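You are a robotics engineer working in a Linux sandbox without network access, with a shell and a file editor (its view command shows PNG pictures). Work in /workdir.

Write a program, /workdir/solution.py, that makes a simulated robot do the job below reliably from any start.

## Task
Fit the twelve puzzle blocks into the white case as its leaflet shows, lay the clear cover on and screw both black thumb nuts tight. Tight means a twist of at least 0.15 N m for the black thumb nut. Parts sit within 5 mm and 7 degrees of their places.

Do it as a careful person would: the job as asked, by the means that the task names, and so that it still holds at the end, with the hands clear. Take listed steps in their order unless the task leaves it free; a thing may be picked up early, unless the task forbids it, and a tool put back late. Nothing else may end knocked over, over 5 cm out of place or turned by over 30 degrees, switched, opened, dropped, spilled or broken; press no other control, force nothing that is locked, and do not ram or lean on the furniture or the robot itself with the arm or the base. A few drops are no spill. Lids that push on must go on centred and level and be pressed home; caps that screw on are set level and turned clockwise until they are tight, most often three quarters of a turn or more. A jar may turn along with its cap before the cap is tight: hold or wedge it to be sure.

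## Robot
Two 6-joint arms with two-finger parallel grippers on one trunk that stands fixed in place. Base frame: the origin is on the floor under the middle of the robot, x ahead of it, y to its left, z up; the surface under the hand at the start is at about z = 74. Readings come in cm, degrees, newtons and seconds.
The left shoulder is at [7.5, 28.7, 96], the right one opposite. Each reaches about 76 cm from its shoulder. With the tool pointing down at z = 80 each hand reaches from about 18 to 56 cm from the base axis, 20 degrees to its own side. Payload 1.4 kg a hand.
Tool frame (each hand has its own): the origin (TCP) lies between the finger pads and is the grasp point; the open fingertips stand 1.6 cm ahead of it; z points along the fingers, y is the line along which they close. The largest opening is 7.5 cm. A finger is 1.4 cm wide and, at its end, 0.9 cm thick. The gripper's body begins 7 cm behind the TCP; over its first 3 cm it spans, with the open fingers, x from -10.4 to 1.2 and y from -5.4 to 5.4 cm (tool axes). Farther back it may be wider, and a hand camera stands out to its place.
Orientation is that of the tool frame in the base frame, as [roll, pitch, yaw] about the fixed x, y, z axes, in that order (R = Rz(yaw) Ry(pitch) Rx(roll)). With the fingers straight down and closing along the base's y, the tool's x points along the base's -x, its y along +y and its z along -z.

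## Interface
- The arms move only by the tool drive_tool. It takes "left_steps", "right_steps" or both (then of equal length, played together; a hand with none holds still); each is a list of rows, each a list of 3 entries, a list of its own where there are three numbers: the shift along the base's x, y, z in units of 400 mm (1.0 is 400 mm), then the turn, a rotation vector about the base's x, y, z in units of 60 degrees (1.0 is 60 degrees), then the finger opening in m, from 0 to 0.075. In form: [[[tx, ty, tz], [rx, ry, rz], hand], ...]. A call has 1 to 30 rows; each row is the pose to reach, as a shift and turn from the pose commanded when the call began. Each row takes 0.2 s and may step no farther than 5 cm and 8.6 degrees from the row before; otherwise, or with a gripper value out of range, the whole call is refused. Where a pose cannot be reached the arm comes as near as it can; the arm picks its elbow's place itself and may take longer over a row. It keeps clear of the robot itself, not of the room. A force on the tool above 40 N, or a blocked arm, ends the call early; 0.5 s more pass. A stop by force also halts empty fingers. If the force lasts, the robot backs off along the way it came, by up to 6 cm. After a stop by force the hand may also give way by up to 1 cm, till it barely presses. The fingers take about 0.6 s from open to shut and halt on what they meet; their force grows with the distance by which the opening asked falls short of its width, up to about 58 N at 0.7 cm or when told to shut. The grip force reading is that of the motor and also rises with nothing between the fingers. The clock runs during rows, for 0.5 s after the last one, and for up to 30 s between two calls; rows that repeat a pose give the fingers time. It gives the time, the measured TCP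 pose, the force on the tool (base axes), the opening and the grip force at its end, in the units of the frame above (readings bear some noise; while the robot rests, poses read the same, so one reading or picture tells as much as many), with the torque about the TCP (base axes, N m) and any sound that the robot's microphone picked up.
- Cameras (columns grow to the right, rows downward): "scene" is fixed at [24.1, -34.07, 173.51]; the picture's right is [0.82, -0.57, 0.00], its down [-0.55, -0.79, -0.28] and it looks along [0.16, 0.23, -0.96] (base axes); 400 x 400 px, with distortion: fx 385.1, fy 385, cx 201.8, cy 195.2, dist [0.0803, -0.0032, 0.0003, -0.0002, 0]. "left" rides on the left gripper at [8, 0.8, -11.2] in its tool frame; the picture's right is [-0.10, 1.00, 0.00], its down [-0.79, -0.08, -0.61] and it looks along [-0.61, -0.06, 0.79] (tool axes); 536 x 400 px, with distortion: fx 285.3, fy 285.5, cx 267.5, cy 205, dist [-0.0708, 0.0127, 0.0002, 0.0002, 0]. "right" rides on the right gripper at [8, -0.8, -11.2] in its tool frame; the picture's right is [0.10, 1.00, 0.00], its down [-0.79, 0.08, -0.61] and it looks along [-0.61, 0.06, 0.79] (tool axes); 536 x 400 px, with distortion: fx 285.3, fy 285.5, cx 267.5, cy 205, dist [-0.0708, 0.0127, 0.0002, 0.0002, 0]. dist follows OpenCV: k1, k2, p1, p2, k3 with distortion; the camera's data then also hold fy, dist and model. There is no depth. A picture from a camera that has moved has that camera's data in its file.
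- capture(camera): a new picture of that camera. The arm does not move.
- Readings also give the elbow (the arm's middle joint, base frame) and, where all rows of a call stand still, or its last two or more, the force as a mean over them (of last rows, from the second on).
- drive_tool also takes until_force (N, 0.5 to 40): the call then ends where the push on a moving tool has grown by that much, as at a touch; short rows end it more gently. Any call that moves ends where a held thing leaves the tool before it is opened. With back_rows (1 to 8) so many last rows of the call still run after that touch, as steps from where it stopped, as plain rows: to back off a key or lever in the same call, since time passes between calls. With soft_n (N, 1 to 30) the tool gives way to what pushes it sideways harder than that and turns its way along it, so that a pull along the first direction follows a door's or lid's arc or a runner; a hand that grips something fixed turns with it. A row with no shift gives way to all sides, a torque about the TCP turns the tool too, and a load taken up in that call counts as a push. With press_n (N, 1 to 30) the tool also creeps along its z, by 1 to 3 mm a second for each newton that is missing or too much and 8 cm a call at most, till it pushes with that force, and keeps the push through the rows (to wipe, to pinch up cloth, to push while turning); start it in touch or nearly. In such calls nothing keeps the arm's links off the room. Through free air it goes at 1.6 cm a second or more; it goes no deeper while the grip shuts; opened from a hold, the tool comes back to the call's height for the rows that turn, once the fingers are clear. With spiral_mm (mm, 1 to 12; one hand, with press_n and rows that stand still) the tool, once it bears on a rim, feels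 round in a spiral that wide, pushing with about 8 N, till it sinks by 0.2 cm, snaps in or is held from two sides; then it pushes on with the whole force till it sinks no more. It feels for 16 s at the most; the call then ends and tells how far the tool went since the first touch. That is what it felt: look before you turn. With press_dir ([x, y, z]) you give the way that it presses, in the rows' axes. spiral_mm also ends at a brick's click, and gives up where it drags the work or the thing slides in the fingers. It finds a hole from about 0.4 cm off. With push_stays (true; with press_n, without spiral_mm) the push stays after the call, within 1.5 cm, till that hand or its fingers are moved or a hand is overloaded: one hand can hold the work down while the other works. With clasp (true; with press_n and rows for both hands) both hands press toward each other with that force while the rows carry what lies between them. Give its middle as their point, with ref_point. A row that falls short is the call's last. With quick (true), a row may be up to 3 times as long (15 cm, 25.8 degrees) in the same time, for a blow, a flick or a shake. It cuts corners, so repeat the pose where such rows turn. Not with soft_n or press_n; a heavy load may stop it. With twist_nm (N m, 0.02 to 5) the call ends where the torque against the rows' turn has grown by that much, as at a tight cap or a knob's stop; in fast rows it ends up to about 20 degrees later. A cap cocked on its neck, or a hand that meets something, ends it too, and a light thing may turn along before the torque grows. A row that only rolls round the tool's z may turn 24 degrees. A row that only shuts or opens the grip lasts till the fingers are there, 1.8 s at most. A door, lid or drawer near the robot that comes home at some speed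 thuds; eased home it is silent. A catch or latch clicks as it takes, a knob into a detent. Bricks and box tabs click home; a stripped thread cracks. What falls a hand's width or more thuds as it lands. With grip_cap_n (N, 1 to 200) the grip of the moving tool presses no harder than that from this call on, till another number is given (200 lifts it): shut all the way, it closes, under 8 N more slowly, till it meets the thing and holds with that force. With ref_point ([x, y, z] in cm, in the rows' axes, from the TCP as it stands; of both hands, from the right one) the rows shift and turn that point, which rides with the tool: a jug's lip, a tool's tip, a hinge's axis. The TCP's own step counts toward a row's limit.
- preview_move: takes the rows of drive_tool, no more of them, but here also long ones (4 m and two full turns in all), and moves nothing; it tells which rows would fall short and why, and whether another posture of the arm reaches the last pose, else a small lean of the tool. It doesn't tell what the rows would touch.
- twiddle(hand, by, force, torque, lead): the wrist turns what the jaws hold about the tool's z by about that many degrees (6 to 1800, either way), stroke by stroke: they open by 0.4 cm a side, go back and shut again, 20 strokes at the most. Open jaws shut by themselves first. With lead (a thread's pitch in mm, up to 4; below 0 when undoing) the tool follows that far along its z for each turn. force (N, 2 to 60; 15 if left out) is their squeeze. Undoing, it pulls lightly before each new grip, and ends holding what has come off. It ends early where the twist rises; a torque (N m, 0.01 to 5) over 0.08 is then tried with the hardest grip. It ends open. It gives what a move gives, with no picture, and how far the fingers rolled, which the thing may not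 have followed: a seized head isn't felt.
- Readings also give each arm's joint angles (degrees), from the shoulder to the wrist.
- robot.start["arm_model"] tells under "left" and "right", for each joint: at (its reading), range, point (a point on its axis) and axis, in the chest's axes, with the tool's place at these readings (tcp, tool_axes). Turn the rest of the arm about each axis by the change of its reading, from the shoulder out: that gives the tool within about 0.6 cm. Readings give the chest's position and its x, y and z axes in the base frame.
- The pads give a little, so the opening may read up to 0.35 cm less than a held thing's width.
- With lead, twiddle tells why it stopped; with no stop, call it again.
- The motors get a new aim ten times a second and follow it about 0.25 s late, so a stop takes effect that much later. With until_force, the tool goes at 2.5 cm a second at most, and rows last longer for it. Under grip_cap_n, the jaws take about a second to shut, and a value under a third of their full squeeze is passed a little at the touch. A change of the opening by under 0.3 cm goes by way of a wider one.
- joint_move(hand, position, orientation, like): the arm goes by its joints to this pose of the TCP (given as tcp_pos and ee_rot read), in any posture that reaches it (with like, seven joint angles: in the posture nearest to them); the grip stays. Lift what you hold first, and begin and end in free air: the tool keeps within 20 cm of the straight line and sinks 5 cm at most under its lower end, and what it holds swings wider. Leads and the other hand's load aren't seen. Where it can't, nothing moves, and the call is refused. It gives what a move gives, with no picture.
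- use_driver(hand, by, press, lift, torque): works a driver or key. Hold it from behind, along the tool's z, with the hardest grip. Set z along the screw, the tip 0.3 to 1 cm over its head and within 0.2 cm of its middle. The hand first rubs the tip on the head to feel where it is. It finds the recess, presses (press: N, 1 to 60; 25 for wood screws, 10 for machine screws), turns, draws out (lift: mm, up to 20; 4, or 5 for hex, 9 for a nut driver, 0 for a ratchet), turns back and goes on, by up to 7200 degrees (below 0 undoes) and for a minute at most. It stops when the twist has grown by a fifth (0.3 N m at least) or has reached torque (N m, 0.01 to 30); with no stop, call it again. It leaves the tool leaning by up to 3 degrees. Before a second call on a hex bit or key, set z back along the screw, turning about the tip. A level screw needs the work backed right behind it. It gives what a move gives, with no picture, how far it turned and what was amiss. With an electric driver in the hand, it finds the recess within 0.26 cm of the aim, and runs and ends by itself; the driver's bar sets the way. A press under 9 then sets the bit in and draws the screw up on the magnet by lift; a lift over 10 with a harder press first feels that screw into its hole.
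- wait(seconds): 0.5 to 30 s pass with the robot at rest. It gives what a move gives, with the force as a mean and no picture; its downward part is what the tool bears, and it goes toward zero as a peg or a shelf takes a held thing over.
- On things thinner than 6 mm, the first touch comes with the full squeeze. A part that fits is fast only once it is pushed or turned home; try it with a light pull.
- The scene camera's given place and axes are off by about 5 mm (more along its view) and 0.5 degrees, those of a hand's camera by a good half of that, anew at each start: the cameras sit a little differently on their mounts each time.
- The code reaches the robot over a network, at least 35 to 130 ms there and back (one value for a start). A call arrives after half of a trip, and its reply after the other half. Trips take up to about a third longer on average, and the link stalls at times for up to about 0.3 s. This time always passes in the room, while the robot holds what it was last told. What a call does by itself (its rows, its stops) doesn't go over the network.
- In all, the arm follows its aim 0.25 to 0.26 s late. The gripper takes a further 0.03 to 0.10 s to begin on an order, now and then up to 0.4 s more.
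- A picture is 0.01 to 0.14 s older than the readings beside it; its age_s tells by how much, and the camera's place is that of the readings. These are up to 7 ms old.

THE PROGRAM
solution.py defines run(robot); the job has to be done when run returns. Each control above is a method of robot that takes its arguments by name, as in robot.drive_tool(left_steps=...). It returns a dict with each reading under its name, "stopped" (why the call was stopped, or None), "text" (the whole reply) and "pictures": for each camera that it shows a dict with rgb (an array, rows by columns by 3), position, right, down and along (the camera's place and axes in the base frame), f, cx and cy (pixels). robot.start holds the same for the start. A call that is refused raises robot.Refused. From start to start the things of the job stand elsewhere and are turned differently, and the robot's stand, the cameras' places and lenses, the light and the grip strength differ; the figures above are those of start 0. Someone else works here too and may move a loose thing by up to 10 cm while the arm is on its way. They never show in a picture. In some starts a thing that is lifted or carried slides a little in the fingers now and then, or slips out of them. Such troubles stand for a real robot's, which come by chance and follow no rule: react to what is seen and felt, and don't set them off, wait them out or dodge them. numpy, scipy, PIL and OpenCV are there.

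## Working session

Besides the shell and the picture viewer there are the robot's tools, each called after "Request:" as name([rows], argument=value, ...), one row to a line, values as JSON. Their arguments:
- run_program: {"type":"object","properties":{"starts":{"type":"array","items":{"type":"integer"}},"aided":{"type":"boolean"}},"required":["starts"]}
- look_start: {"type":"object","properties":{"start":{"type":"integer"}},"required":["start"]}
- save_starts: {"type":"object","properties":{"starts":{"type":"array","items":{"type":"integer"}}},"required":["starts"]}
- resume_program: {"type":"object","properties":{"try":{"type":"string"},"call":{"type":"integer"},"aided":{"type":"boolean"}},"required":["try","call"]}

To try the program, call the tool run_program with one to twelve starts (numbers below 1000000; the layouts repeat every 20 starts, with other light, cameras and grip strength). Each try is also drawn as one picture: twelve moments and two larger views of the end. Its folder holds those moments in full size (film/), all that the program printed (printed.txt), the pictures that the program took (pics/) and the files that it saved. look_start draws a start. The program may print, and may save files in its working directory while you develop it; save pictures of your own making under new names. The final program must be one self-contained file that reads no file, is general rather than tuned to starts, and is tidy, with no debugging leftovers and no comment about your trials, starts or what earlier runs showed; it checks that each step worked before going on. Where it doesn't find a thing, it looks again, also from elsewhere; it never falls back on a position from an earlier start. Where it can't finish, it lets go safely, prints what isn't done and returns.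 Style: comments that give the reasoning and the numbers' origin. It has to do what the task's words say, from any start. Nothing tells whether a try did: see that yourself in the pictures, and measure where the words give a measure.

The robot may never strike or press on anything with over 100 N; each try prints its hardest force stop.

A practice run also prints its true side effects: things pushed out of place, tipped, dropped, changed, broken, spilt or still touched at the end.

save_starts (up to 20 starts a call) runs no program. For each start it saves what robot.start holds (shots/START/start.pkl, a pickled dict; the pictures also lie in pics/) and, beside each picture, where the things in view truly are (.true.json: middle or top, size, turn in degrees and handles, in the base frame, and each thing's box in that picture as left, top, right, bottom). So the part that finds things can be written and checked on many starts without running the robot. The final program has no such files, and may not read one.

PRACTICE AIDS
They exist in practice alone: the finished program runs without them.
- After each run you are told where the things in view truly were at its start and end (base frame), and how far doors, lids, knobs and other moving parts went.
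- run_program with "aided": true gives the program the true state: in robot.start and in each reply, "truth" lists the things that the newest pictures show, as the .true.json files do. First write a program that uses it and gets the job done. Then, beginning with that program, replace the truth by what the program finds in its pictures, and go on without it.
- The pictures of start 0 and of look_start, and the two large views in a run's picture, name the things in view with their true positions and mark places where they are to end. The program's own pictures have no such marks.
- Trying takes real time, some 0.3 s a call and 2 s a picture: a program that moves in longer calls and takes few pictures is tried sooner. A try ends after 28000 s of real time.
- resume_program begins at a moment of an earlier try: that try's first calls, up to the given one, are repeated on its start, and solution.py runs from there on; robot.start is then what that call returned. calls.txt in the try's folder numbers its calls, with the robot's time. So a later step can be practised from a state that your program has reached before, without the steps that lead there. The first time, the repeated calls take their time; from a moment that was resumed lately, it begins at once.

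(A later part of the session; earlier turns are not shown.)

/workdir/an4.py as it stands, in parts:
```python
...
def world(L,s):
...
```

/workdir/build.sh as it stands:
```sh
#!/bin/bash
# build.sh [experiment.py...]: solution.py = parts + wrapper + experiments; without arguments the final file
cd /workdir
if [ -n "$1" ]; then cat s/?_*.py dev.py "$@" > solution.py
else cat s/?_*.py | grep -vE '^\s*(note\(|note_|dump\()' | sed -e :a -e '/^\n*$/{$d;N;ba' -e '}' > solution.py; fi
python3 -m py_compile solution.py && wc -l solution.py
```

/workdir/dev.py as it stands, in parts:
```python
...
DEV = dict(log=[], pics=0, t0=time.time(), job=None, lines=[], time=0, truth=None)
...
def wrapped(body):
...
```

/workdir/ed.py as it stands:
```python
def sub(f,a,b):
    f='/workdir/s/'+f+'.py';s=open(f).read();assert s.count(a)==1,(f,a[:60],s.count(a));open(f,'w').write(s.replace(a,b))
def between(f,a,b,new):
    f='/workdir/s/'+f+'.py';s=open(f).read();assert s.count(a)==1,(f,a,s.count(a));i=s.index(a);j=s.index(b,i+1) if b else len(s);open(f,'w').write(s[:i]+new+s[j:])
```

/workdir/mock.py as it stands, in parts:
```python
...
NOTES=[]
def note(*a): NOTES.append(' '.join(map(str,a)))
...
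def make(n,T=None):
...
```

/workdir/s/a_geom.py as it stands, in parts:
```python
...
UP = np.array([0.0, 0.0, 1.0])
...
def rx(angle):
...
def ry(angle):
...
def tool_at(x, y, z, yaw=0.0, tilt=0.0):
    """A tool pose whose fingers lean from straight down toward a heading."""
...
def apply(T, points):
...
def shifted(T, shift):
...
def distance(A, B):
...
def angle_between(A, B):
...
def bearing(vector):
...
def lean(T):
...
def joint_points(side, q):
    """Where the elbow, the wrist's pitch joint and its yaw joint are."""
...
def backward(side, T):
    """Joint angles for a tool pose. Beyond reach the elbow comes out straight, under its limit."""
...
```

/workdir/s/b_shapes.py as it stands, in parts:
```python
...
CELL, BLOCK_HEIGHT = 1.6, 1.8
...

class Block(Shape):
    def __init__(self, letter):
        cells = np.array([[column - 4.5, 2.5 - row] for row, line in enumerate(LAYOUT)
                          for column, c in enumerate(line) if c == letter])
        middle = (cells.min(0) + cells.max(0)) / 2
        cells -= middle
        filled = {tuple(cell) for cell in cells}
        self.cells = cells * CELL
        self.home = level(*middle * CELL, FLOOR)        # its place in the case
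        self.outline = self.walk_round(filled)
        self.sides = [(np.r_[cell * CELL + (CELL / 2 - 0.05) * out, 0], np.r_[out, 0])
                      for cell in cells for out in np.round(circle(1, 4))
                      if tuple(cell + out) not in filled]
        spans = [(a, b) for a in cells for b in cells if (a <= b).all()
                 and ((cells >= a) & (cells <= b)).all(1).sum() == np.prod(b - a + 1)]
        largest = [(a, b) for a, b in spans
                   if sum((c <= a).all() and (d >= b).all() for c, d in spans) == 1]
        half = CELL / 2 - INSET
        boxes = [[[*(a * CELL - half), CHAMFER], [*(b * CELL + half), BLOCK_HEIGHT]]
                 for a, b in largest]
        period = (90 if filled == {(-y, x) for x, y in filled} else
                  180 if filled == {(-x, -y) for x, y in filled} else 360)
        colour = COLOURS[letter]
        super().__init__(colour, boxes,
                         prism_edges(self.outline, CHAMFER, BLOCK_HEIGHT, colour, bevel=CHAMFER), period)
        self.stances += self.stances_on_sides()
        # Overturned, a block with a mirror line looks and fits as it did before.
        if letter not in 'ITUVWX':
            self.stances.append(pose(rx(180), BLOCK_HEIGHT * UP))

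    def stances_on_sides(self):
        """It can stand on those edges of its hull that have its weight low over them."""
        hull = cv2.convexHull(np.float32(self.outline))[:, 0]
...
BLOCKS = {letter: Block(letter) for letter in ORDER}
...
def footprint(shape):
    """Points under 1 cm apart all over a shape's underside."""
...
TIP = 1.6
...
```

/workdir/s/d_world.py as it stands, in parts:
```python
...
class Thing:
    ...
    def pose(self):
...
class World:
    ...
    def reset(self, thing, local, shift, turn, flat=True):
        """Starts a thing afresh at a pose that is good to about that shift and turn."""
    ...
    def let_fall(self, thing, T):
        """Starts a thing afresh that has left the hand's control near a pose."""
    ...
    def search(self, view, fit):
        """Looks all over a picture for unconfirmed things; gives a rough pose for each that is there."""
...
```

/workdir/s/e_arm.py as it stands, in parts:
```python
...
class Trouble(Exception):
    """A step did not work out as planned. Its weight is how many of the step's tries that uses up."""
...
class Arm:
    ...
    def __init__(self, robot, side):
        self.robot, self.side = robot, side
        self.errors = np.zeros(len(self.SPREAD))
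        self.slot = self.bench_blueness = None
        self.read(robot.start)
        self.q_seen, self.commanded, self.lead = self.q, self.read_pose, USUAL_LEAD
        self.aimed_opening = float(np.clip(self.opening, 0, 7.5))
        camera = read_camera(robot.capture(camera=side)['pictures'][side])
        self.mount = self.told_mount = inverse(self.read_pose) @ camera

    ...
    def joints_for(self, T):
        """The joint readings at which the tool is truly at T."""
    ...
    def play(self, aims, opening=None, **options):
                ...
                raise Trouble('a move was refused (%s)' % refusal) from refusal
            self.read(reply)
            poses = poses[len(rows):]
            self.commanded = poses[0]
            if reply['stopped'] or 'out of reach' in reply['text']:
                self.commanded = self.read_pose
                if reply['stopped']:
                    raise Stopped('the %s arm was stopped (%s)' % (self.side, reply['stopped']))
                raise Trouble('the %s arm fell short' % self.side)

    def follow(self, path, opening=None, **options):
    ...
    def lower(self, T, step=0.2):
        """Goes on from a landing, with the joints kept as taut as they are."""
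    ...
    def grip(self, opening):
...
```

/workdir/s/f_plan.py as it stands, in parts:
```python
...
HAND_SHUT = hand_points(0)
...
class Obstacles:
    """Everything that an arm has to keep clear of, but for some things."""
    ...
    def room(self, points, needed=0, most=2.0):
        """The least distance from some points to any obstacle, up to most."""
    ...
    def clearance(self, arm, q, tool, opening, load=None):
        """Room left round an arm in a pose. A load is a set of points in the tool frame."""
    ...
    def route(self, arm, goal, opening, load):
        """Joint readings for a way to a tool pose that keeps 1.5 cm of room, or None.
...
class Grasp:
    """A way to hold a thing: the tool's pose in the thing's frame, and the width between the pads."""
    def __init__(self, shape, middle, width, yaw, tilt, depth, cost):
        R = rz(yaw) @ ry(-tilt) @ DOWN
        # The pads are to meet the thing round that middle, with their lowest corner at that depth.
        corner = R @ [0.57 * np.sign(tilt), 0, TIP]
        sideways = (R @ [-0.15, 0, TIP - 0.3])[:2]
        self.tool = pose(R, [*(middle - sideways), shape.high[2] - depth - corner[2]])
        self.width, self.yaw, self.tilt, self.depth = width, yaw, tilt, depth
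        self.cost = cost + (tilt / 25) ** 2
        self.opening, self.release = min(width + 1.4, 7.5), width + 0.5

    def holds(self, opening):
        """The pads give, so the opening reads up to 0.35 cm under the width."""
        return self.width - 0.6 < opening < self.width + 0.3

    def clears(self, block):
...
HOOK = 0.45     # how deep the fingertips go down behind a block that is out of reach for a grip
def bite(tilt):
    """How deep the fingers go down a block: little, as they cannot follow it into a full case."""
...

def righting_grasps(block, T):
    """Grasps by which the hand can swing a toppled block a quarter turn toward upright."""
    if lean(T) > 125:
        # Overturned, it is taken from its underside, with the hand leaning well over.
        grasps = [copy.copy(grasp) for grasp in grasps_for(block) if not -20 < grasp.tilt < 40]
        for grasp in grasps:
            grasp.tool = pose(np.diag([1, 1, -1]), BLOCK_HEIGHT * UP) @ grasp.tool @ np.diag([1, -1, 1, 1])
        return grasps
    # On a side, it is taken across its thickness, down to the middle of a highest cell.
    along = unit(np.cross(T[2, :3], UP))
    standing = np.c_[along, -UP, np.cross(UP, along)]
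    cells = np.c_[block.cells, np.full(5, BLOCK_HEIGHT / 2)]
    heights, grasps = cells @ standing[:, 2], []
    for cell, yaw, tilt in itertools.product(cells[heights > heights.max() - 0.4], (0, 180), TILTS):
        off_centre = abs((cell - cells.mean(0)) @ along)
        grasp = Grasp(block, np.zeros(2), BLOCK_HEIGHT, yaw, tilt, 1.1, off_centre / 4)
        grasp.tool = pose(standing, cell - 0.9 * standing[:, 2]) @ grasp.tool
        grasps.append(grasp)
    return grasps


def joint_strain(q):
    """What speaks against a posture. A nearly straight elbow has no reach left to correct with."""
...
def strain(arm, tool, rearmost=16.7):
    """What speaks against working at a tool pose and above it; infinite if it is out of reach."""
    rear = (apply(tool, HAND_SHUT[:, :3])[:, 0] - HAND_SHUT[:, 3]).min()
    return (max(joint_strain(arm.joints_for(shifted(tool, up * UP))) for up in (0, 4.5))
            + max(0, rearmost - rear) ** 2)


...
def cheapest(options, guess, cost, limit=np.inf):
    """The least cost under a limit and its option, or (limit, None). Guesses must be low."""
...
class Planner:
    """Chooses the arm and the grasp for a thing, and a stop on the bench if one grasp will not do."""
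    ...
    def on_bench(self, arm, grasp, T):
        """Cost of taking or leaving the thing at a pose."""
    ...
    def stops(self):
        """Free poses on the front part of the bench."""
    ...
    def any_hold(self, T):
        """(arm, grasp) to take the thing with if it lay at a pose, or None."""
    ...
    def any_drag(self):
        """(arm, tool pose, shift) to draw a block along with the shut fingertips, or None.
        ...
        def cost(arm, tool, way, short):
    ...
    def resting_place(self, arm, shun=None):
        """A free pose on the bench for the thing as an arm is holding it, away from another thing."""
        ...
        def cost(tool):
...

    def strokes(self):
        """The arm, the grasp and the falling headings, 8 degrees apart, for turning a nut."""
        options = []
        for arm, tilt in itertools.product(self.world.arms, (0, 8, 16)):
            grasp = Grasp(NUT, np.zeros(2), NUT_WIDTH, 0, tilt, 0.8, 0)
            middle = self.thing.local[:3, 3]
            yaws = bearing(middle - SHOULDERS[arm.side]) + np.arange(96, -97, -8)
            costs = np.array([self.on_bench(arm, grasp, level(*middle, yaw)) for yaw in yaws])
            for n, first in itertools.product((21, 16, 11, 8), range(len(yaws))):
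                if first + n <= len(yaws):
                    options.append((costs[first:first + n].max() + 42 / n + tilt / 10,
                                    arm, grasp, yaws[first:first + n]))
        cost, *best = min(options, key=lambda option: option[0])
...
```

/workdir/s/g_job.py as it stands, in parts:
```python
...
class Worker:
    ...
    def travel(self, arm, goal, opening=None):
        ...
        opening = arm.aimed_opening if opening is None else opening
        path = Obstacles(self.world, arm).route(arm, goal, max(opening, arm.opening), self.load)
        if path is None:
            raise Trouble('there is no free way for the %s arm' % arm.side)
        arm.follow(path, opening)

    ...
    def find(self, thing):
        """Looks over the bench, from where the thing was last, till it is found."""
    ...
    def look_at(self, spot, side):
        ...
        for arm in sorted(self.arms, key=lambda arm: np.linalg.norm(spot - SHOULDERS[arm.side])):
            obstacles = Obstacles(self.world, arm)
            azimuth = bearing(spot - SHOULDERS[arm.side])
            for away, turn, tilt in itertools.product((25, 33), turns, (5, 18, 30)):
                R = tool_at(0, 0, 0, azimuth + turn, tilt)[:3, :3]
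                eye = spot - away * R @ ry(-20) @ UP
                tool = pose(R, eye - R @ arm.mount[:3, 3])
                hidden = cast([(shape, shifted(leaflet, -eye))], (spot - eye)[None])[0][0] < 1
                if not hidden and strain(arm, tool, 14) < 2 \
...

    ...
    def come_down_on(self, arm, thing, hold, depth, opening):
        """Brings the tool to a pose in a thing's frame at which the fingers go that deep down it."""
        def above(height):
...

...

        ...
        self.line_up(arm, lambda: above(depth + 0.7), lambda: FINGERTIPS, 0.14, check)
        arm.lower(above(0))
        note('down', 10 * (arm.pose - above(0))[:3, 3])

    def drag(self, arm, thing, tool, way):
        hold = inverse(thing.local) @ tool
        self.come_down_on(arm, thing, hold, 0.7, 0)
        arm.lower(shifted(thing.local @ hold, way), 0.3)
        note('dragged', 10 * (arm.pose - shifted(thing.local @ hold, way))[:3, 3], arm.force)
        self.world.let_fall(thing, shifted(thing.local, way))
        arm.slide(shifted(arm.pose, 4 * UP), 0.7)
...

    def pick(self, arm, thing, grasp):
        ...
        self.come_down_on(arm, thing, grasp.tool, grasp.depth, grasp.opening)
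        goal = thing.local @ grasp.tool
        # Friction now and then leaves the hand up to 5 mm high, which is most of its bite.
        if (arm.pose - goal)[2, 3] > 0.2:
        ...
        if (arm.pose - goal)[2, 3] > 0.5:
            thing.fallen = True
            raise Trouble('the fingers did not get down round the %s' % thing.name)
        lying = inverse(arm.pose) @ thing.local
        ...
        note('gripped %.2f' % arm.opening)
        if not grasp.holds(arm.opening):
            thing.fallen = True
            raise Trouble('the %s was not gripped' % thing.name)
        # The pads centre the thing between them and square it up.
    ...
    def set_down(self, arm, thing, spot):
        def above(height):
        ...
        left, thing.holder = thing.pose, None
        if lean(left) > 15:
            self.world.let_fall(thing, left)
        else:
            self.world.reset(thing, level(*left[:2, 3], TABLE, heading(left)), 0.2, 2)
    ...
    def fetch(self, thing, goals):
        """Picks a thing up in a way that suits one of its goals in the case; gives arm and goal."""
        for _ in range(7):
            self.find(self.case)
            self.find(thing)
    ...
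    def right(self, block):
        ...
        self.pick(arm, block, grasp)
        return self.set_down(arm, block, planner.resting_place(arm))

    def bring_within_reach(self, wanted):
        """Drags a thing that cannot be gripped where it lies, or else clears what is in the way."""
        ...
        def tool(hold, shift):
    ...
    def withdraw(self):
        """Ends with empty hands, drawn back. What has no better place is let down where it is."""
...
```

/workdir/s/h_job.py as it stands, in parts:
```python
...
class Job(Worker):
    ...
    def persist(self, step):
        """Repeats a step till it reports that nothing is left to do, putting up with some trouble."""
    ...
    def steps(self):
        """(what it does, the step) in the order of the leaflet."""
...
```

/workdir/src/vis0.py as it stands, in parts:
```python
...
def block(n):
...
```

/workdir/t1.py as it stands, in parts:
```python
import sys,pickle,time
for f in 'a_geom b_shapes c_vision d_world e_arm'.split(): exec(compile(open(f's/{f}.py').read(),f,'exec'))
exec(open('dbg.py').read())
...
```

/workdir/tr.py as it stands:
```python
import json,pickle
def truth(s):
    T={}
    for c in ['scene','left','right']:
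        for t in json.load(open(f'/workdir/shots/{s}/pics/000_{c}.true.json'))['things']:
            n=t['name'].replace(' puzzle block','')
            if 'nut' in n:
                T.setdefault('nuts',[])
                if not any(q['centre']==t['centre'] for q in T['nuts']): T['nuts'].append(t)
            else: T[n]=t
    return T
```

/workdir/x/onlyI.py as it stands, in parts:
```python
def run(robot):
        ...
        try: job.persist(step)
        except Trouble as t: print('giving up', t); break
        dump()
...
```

View /workdir/v/a.png

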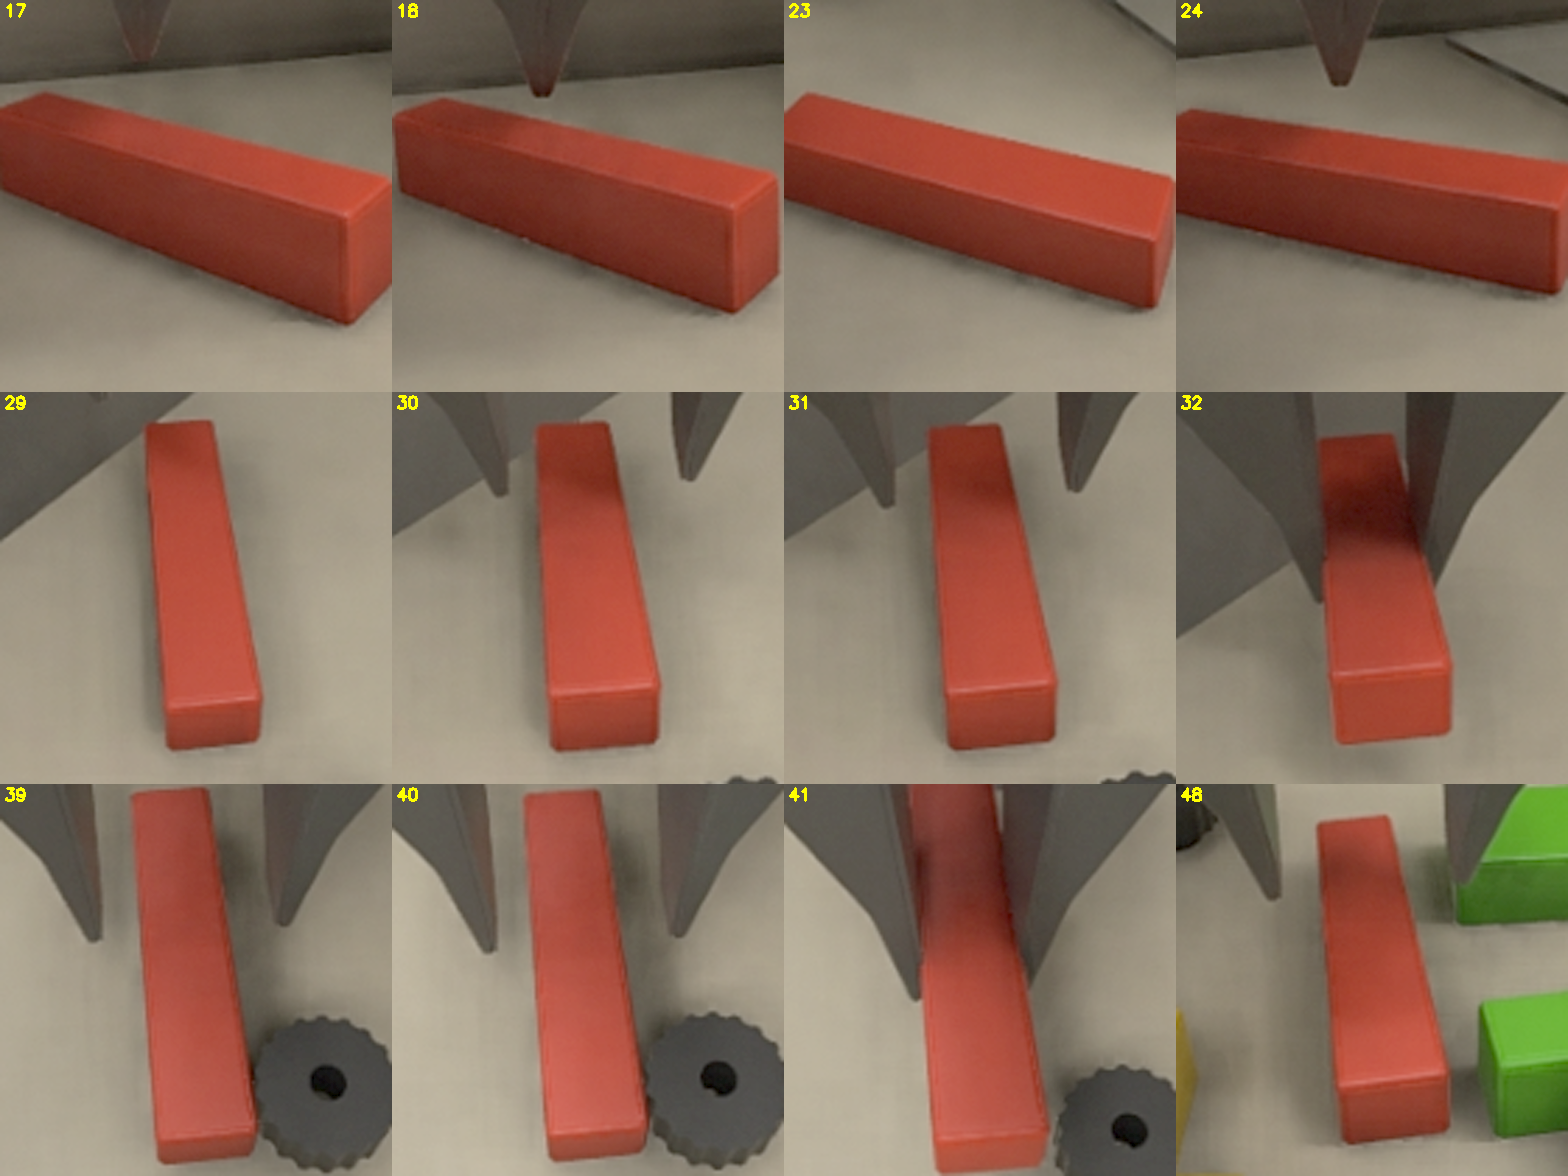

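```bash
cd /workdir; cat > e47.py <<'E'
from ed import *
sub('b_shapes','''            self.stances.append(pose(rx(180), BLOCK_HEIGHT * UP))
''','''            self.stances.append(pose(rx(180), BLOCK_HEIGHT * UP))
        if letter == 'I':
            self.stances.append(on_end(1))
''')
sub('b_shapes','''class Block(Shape):
''','''def on_end(end):
    """The straight block standing upright, with its end at plus or minus y on top."""
    return pose(rx(90 * end), (2.5 * CELL - 0.05) * UP)


class Block(Shape):
''')
sub('f_plan','''        self.opening, self.release = min(width + 1.4, 7.5), width + 0.5
''','''        self.opening, self.release = min(width + 1.4, 7.5), width + 0.5
        self.stance = None      # how the thing is then to be left, if not lying flat
''')
sub('f_plan','''def righting_grasps(block, T):
    """Grasps by which the hand can swing a toppled block a quarter turn toward upright."""
''','''def end_grasps(block, T):
    """Grasps at an end of the straight block, by which it can be stood on end or laid down from there.

    Let go askew like the others, it would only roll back. On end, its other two faces can be gripped.
    """
    side, end = np.sign(T[2, :2])
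    standing, grasps = abs(T[2, 1]) > 0.8, []
    for end, tilt in itertools.product([end] if standing else (1, -1), (-24, 32, 42, 52)):
        # The hand heads so that it swings through the vertical as that end goes up or down.
        grasp = Grasp(block, np.array([0, 2 * CELL * end]), CELL - 0.1 if standing else BLOCK_HEIGHT,
                      -90 * end * np.sign(tilt), tilt, 1.1, 0)
        if standing:
            grasp.depth = 1.5
        else:
            grasp.tool = pose(ry(90 * side), (side * (block.high[0] - BLOCK_HEIGHT), 0, 0.9)) @ grasp.tool
            grasp.stance = on_end(end)
        grasps.append(grasp)
    return grasps


def righting_grasps(block, T):
    """Grasps by which the hand can swing a toppled block a quarter turn toward upright."""
    if block is BLOCKS['I']:
        return end_grasps(block, T)
''')
sub('f_plan','''    def strokes(self):''','''    def standing_place(self, arm, grasp):
        """A free pose at which a grasp can stand the straight block on end, for another to take it."""
        again = list(itertools.product(self.world.arms, end_grasps(self.thing.shape, grasp.stance)))

        def both(T, cost):
            return cost(arm, grasp, T) + min(cost(*hold, T) for hold in again) + distance(T, arm.pose) / 50

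        _, best = cheapest([(T @ grasp.stance,) for T in self.stops()],
                           lambda T: both(T, self.guess), lambda T: both(T, self.on_bench))
        if best is None:
            raise Trouble('there is no place to stand the %s' % self.thing.name)
        return best[0]

    def strokes(self):''')
sub('f_plan','''    rear = (apply(tool, HAND_SHUT[:, :3])[:, 0] - HAND_SHUT[:, 3]).min()
    return (max(joint_strain(arm.joints_for(shifted(tool, up * UP))) for up in (0, 4.5))
            + max(0, rearmost - rear) ** 2)
''','''    low, high = (arm.joints_for(shifted(tool, up * UP)) for up in (0, 4.5))
    rear = min(*apply(tool, HAND_SHUT[:, :3])[:, 0] - HAND_SHUT[:, 3], joint_points(arm.side, low)[1, 0] - 5)
    balked = sum(distance(T, tool) < 7 and angle_between(T, tool) < 30 for T in arm.balked)
    return max(joint_strain(low), joint_strain(high)) + max(0, rearmost - rear) ** 2 + 3 * balked
''')
sub('e_arm','''        self.slot = self.bench_blueness = None
''','''        self.slot = self.bench_blueness = None
        self.balked = []        # tool poses at which the robot would go no farther
''')
sub('e_arm','''                raise Trouble('the %s arm fell short' % self.side)
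''','''                self.balked.append(self.pose)
                raise Trouble('the %s arm fell short' % self.side)
''')
sub('g_job','''        arm.lower(above(0))
        note('down', 10 * (arm.pose - above(0))[:3, 3])
''','''        arm.lower(above(0))
        note('down', 10 * (arm.pose - above(0))[:3, 3])
        # Friction now and then leaves the hand up to 5 mm high, which is most of its bite.
        high = (arm.pose - above(0))[2, 3]
        if high > 0.2:
            arm.lead = arm.lead - np.r_[min(high, 0.5) * UP, 0, 0, 0]
            arm.lower(above(0))
            note('lower', 10 * (arm.pose - above(0))[:3, 3])
''')
between('g_job','''        goal = thing.local @ grasp.tool
        # Friction''','''            thing.fallen = True
            raise Trouble('the fingers did not''','''        if (arm.pose - thing.local @ grasp.tool)[2, 3] > 0.5:
''')
sub('g_job','self.come_down_on(arm, thing, hold, 0.7, 0)','self.come_down_on(arm, thing, hold, HOOK, 0)')
sub('g_job','''        if lean(left) > 15:
            self.world.let_fall(thing, left)
''','''        if lean(spot) > 85:
            self.world.reset(thing, pose(spot[:3, :3], [*left[:2, 3], spot[2, 3]]), 0.3, 2)
        elif lean(left) > 15:
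            self.world.let_fall(thing, left)
''')
sub('g_job','''        return self.set_down(arm, block, planner.resting_place(arm))

    def bring''','''        spot = planner.resting_place(arm) if grasp.stance is None else planner.standing_place(arm, grasp)
        return self.set_down(arm, block, spot)

    def bring''')
sub('g_job','''        for _ in range(7):
            self.find(self.case)''','''        for _ in range(8):
            self.find(self.case)''')
E
python3 e47.py; cat > t57.py <<'E'
import mock
from mock import *
for n in map(int,sys.argv[1:]):
    r,job=make(n);w=job.world;t=w.things['I'];t0=time.time();NOTES.clear()
    t.local=t.local@pose(ry(90),(-0.9,0,0.73))
    try:
        with contextlib.redirect_stdout(io.StringIO()): job.persist(functools.partial(job.fit_blocks,[t]))
    except Trouble as e: print('FAIL',e)
    print(n,'cpu %.0f'%(time.time()-t0),[l[:40] for l in NOTES if l.startswith(('RIGHT','MOVE','TROUBLE','LIMIT'))],flush=True)
E
(OMP_NUM_THREADS=1 python3 t57.py 0 1 2 3 4 5 6 7 8 9 > o1.txt &  OMP_NUM_THREADS=1 python3 t57.py 10 11 12 13 14 15 16 17 18 19 > o2.txt; wait); cat o1.txt o2.txt | cut -c1-420
```

```text
0 cpu 10 ["RIGHT I 90 ('left', 32)", "RIGHT I 90 ('left', -24)", 'MOVE I left w 1.5 yaw 90 tilt 12 None']
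1 cpu 9 ["RIGHT I 90 ('left', -24)", "RIGHT I 90 ('left', -24)", 'MOVE I left w 1.5 yaw 270 tilt 0 None']
2 cpu 9 ["RIGHT I 90 ('left', 32)", "RIGHT I 90 ('left', -24)", 'MOVE I left w 1.5 yaw 90 tilt 0 None']
3 cpu 8 ["RIGHT I 90 ('left', 42)", "RIGHT I 90 ('right', -24)", 'MOVE I right w 1.5 yaw 270 tilt 22 None']
FAIL a step kept failing
4 cpu 49 ['RIGHT I 90 None', 'MOVE I left w 0 yaw -37 tilt 49 drag [-2', 'TROUBLE there is no free way for the lef', 'RIGHT I 90 None', 'MOVE I left w 0 yaw -37 tilt 49 drag [-2', 'TROUBLE there is no free way for the lef', 'RIGHT I 90 None', 'MOVE I left w 0 yaw -37 tilt 49 drag [-2', 'TROUBLE there is no free way for the lef', 'RIGHT I 90 None', 'MOVE I left w 0 yaw -37 tilt 49 drag [-2', 'TROUBLE there is no free 
5 cpu 8 ["RIGHT I 90 ('left', 32)", "RIGHT I 90 ('left', -24)", 'MOVE I left w 1.5 yaw 270 tilt 0 None']
6 cpu 8 ["RIGHT I 90 ('left', 32)", "RIGHT I 90 ('left', -24)", 'MOVE I left w 1.5 yaw 90 tilt 0 None']
7 cpu 8 ["RIGHT I 90 ('left', 32)", "RIGHT I 90 ('right', -24)", 'MOVE I right w 1.5 yaw 270 tilt 0 None']
8 cpu 4 ['RIGHT I 90 None', 'MOVE I left w 0 yaw -8 tilt 45 drag [-6.', 'MOVE I left w 1.5 yaw 270 tilt 22 None']
9 cpu 7 ["RIGHT I 90 ('left', 32)", "RIGHT I 90 ('left', -24)", 'MOVE I left w 1.5 yaw 270 tilt 0 None']
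10 cpu 9 ["RIGHT I 90 ('left', -24)", "RIGHT I 90 ('left', -24)", 'MOVE I left w 1.5 yaw 90 tilt 0 None']
11 cpu 6 ['RIGHT I 90 None', 'MOVE I left w 0 yaw -14 tilt 45 drag [-6', 'MOVE I left w 1.5 yaw 90 tilt 22 None']
12 cpu 9 ["RIGHT I 90 ('left', 32)", "RIGHT I 90 ('left', -24)", 'MOVE I left w 1.5 yaw 270 tilt 0 None']
13 cpu 9 ["RIGHT I 90 ('left', 32)", "RIGHT I 90 ('left', -24)", 'MOVE I left w 1.5 yaw 90 tilt 0 None']
14 cpu 9 ["RIGHT I 90 ('left', 32)", "RIGHT I 90 ('right', -24)", 'MOVE I left w 1.5 yaw 90 tilt 12 None']
15 cpu 20 ['RIGHT I 90 None', 'MOVE T left w 1.5 yaw 270 tilt 22 aside', 'RIGHT I 90 None', 'MOVE I left w 0 yaw 2 tilt 49 drag [-3.5', 'MOVE I left w 0 yaw 1 tilt 40 drag [-7. ', 'MOVE I left w 1.5 yaw 270 tilt -12 None']
16 cpu 6 ["RIGHT I 90 ('left', 32)", 'TROUBLE there is no place to stand the I', 'MOVE I left w 1.5 yaw 270 tilt 12 None']
17 cpu 8 ["RIGHT I 90 ('left', 32)", "RIGHT I 90 ('left', -24)", 'MOVE I left w 1.5 yaw 90 tilt 0 None']
18 cpu 8 ["RIGHT I 90 ('left', -24)", "RIGHT I 90 ('left', -24)", 'MOVE I left w 1.5 yaw 90 tilt 0 None']
19 cpu 8 ['RIGHT I 90 None', 'MOVE I left w 0 yaw -10 tilt 45 drag [-6', 'MOVE I left w 1.5 yaw 270 tilt 32 [48.3 ', 'MOVE I right w 1.5 yaw 90 tilt 0 None']
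```

```bash
cd /workdir; cat > t58.py <<'E'
import mock
from mock import *
def top(n):
    r,job=make(n);w=job.world;t=w.things['I'];t.local=t.local@pose(ry(90),(-0.9,0,0.73));return r,job,w,t
r,job,w,t=top(4);p=Planner(w,t);arm,tool,way=p.any_drag();o=Obstacles(w,arm)
print(t.local[:3,3],tool[:3,3],way,w.leaflet[:2,3])
for up in 0,1,2,3,4.15:
    T=shifted(tool,up*UP);print(up,arm.joints_for(T),o.clearance(arm,arm.joints_for(T),T,0),o.clearance(arm,arm.joints_for(T),T,7.5))
for hold in p.holds[:8]:
    T=t.local@hold[1].tool;print(hold[1].tilt,hold[1].yaw,T[:3,3],strain(arm,T),p.obstacles[arm].clearance(arm,backward('left',T),T,hold[1].opening))
for n in 16,0,3,8:
  r,job,w,t=top(n);p=Planner(w,t);st=p.stops();arm=w.arms[0]
  for g in [g for a,g in p.holds[:4]]:
    again=list(itertools.product(w.arms,end_grasps(t.shape,g.stance)))
    c=[(p.on_bench(arm,g,T@g.stance),T) for T in st];c=[x for x in c if x[0]<20];c2=[x+min(p.on_bench(*h,T@g.stance) for h in again) for x,T in c]
    print(n,g.tilt,len(st),len(c),sum(x<20 for x in c2),min(c2,default=99))
E
OMP_NUM_THREADS=1 python3 t58.py
```

```text
[72.06 22.09 74.73] [70.1  20.2  76.21] [-2.76  2.15 -0.  ] [64.6 -4.8]
0 [-3.92 74.12 46.75 15.47 24.95 23.85] -0.134250264988927 -0.8619011208135525
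1 [-3.92 72.99 46.71 16.65 24.95 23.85] 0.22018195611604616 -0.8619011208135525
2 [-3.92 71.93 46.5  17.92 24.95 23.85] 0.27842075219160045 -0.8619011208135525
3 [-3.92 70.96 46.13 19.26 24.95 23.85] 0.4216597915648286 -0.8619011208135525
4.15 [-3.92 69.94 45.5  20.91 24.95 23.85] 0.656524594825104 -0.8619011208135525
-24 90 [75.44 20.58 76.05] inf -11.105168481149335
32 -90 [75.86 20.5  76.01] inf -8.380037799120373
42 -90 [76.02 20.47 75.93] inf -9.911781798019888
52 -90 [76.15 20.45 75.79] inf -11.57609050742235
-24 -90 [68.36 21.82 76.05] inf 0.30212423640014663
32 90 [67.94 21.9  76.01] inf -1.207961293343591
42 90 [67.78 21.93 75.93] 0.0 -0.8206021043235594
52 90 [67.65 21.95 75.79] 0.0 0.16376923092535378
16 -24 112 32 22 0.9216
16 32 112 4 0 inf
16 42 112 6 2 5.648929124966148
16 52 112 10 5 2.641607415497388
0 -24 236 75 61 0.9216
0 32 236 9 8 1.28
0 42 236 20 12 1.8719999999999999
0 52 236 24 14 2.624
3 -24 144 45 25 0.9216
3 32 144 15 4 1.3291078885451055
3 42 144 17 4 1.8719999999999999
3 52 144 23 7 2.624
8 -24 210 71 45 0.9216
8 32 210 31 15 1.9315245202302904
8 42 210 44 18 1.8719999999999999
8 52 210 54 24 2.624
```

```bash
cd /workdir; cat > t59.py <<'E'
import glob,re,collections,numpy as np
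D=collections.defaultdict(list)
for f in glob.glob('runs/03*/notes.txt')+glob.glob('runs/02[789]*/notes.txt'):
    w=None
    for l in open(f):
        m=re.search(r'MOVE (\S+(?: nut)?) \w+ w ([\d.]+) yaw \S+ tilt (\S+)',l)
        if m: w=(m[1][-3:] if len(m[1])>1 else 'I' if m[1]=='I' else 'blk',float(m[2]))
        if 'RIGHT' in l: w=None
        m=re.search(r'gripped ([\d.]+)',l)
        if m and w: D[w].append(float(m[1])-w[1])
for k,v in sorted(D.items()): v=np.array(v);print(k,len(v),np.sort(v)[:4].round(2),np.median(v).round(2),np.sort(v)[-4:].round(2))
E
python3 t59.py
```

```text
('I', 1.5) 65 [-1.5  -0.15 -0.15 -0.15] -0.12 [-0.1  -0.09 -0.09 -0.09]
('blk', 1.5) 99 [-0.15 -0.15 -0.15 -0.15] -0.12 [-0.09 -0.09 -0.09 -0.08]
('blk', 3.1) 239 [-0.15 -0.14 -0.14 -0.14] -0.1 [-0.06 -0.06 -0.05 -0.05]
('blk', 4.7) 259 [-0.16 -0.16 -0.15 -0.14] -0.11 [-0.07 -0.07 -0.07 -0.06]
('blk', 6.3) 25 [-0.13 -0.13 -0.12 -0.12] -0.11 [-0.09 -0.09 -0.08 -0.08]
('nut', 2.5) 125 [-0.14 -0.14 -0.14 -0.14] -0.08 [-0.04 -0.03 -0.03 -0.03]
('ver', 1.4) 39 [-1.39 -0.12 -0.12 -0.12] -0.1 [-0.08 -0.06 -0.06 -0.06]
('ver', 4.4) 25 [-0.13 -0.13 -0.13 -0.12] -0.1 [-0.09 -0.08 -0.08 -0.08]
```

```bash
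cd /workdir; cat > e48.py <<'E'
from ed import *
sub('f_plan','''    def holds(self, opening):
        """The pads give, so the opening reads up to 0.35 cm under the width."""
        return self.width - 0.6 < opening < self.width + 0.3
''','''    def holds(self, opening, within=0.45):
        """The pads give, so on hard things the opening reads 0.12 cm under the width."""
        return abs(opening + 0.12 - self.width) < within
''')
sub('f_plan','(-24, 32, 42, 52)):','(-24, 42, 52)):')
sub('g_job','''        if not grasp.holds(arm.opening):
            thing.fallen = True
''','''        # On its side, the straight block looks much the same, but it is 3 mm wider.
        if not grasp.holds(arm.opening, 0.2):
            thing.fallen = True
''')
sub('g_job','''        path = Obstacles(self.world, arm).route(arm, goal, max(opening, arm.opening), self.load)
        if path is None:
''','''        obstacles = Obstacles(self.world, arm)
        path = obstacles.route(arm, goal, max(opening, arm.opening), self.load)
        if path is None and opening < arm.opening and not self.load:
            arm.grip(opening)       # else the fingers would narrow only on the way
            path = obstacles.route(arm, goal, max(opening, arm.opening), None)
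        if path is None:
''')
E
python3 e48.py; OMP_NUM_THREADS=1 python3 t57.py 4 16 | cut -c1-400
cat > x/topple.py <<'E'
def topple(job, I):
    for _ in range(3):
        job.find(I)
        if I.toppled: return True
        options = []
        for arm, s, turn, tilt in itertools.product(job.arms, (1, -1), (0, 180, 90, -90), (0, 12, 22, 32, 42)):
            out = s * I.local[:3, 0]; R = tool_at(0, 0, 0, bearing(out) + turn, tilt)[:3, :3]
            tool = pose(R, I.local[:3, 3] + 0.1 * out + 1.5 * UP - R @ [0.57, 0, TIP]); way = -2.4 * out
            p = Obstacles(job.world, arm, [I]) if not options or options[-1][1] is not arm else p
            ok = min(p.clearance(arm, backward(arm.side, T), T, 0) for T in (tool, shifted(tool, way))) > 0.2 and p.room(apply(shifted(I.local, way), footprint(I.shape) + 0.6 * UP)) > 0.3
            options.append((strain(arm, tool) + tilt / 30 + 99 * (not ok), arm, tool, way))
        c, arm, tool, way = min(options, key=lambda o: o[0])
        if c > 50: return note('NO TOPPLE')
        note('TOPPLE', c)
        job.drag(arm, I, tool, way)
    job.find(I)
def run(robot):
    job = Job(robot); I = job.things['I']; steps = list(job.steps())
    def near():
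        job.find(I)
        if I.toppled or Planner(job.world, I).any_hold(I.local): return True
        job.bring_within_reach(I)
    try:
        job.persist(steps[0][1]); job.persist(steps[1][1]); job.persist(near)
        print('after drags toppled', I.toppled)
        job.persist(lambda: topple(job, I) or True); print('toppled', I.toppled)
        job.persist(steps[2][1])
    except Trouble as t: print('giving up', t)
    job.withdraw()
    print(' '.join(l.split(None, 3)[3][:28].replace('  ', ' ') + ';' for l in DEV['lines'] if l.split()[3] in ('RIGHT', 'gripped', 'TOPPLE')))
run = wrapped(run)
E
./build.sh x/topple.py
```

```text
4 cpu 11 ['RIGHT I 90 None', 'MOVE I left w 0 yaw -37 tilt 49 drag [-2', 'MOVE I left w 1.5 yaw 90 tilt 42 [54.6 2', 'MOVE I left w 1.5 yaw 90 tilt 0 None']
16 cpu 8 ["RIGHT I 90 ('left', 42)", "RIGHT I 90 ('right', 52)", 'MOVE I right w 1.5 yaw 270 tilt 22 None']
2579 solution.py
```

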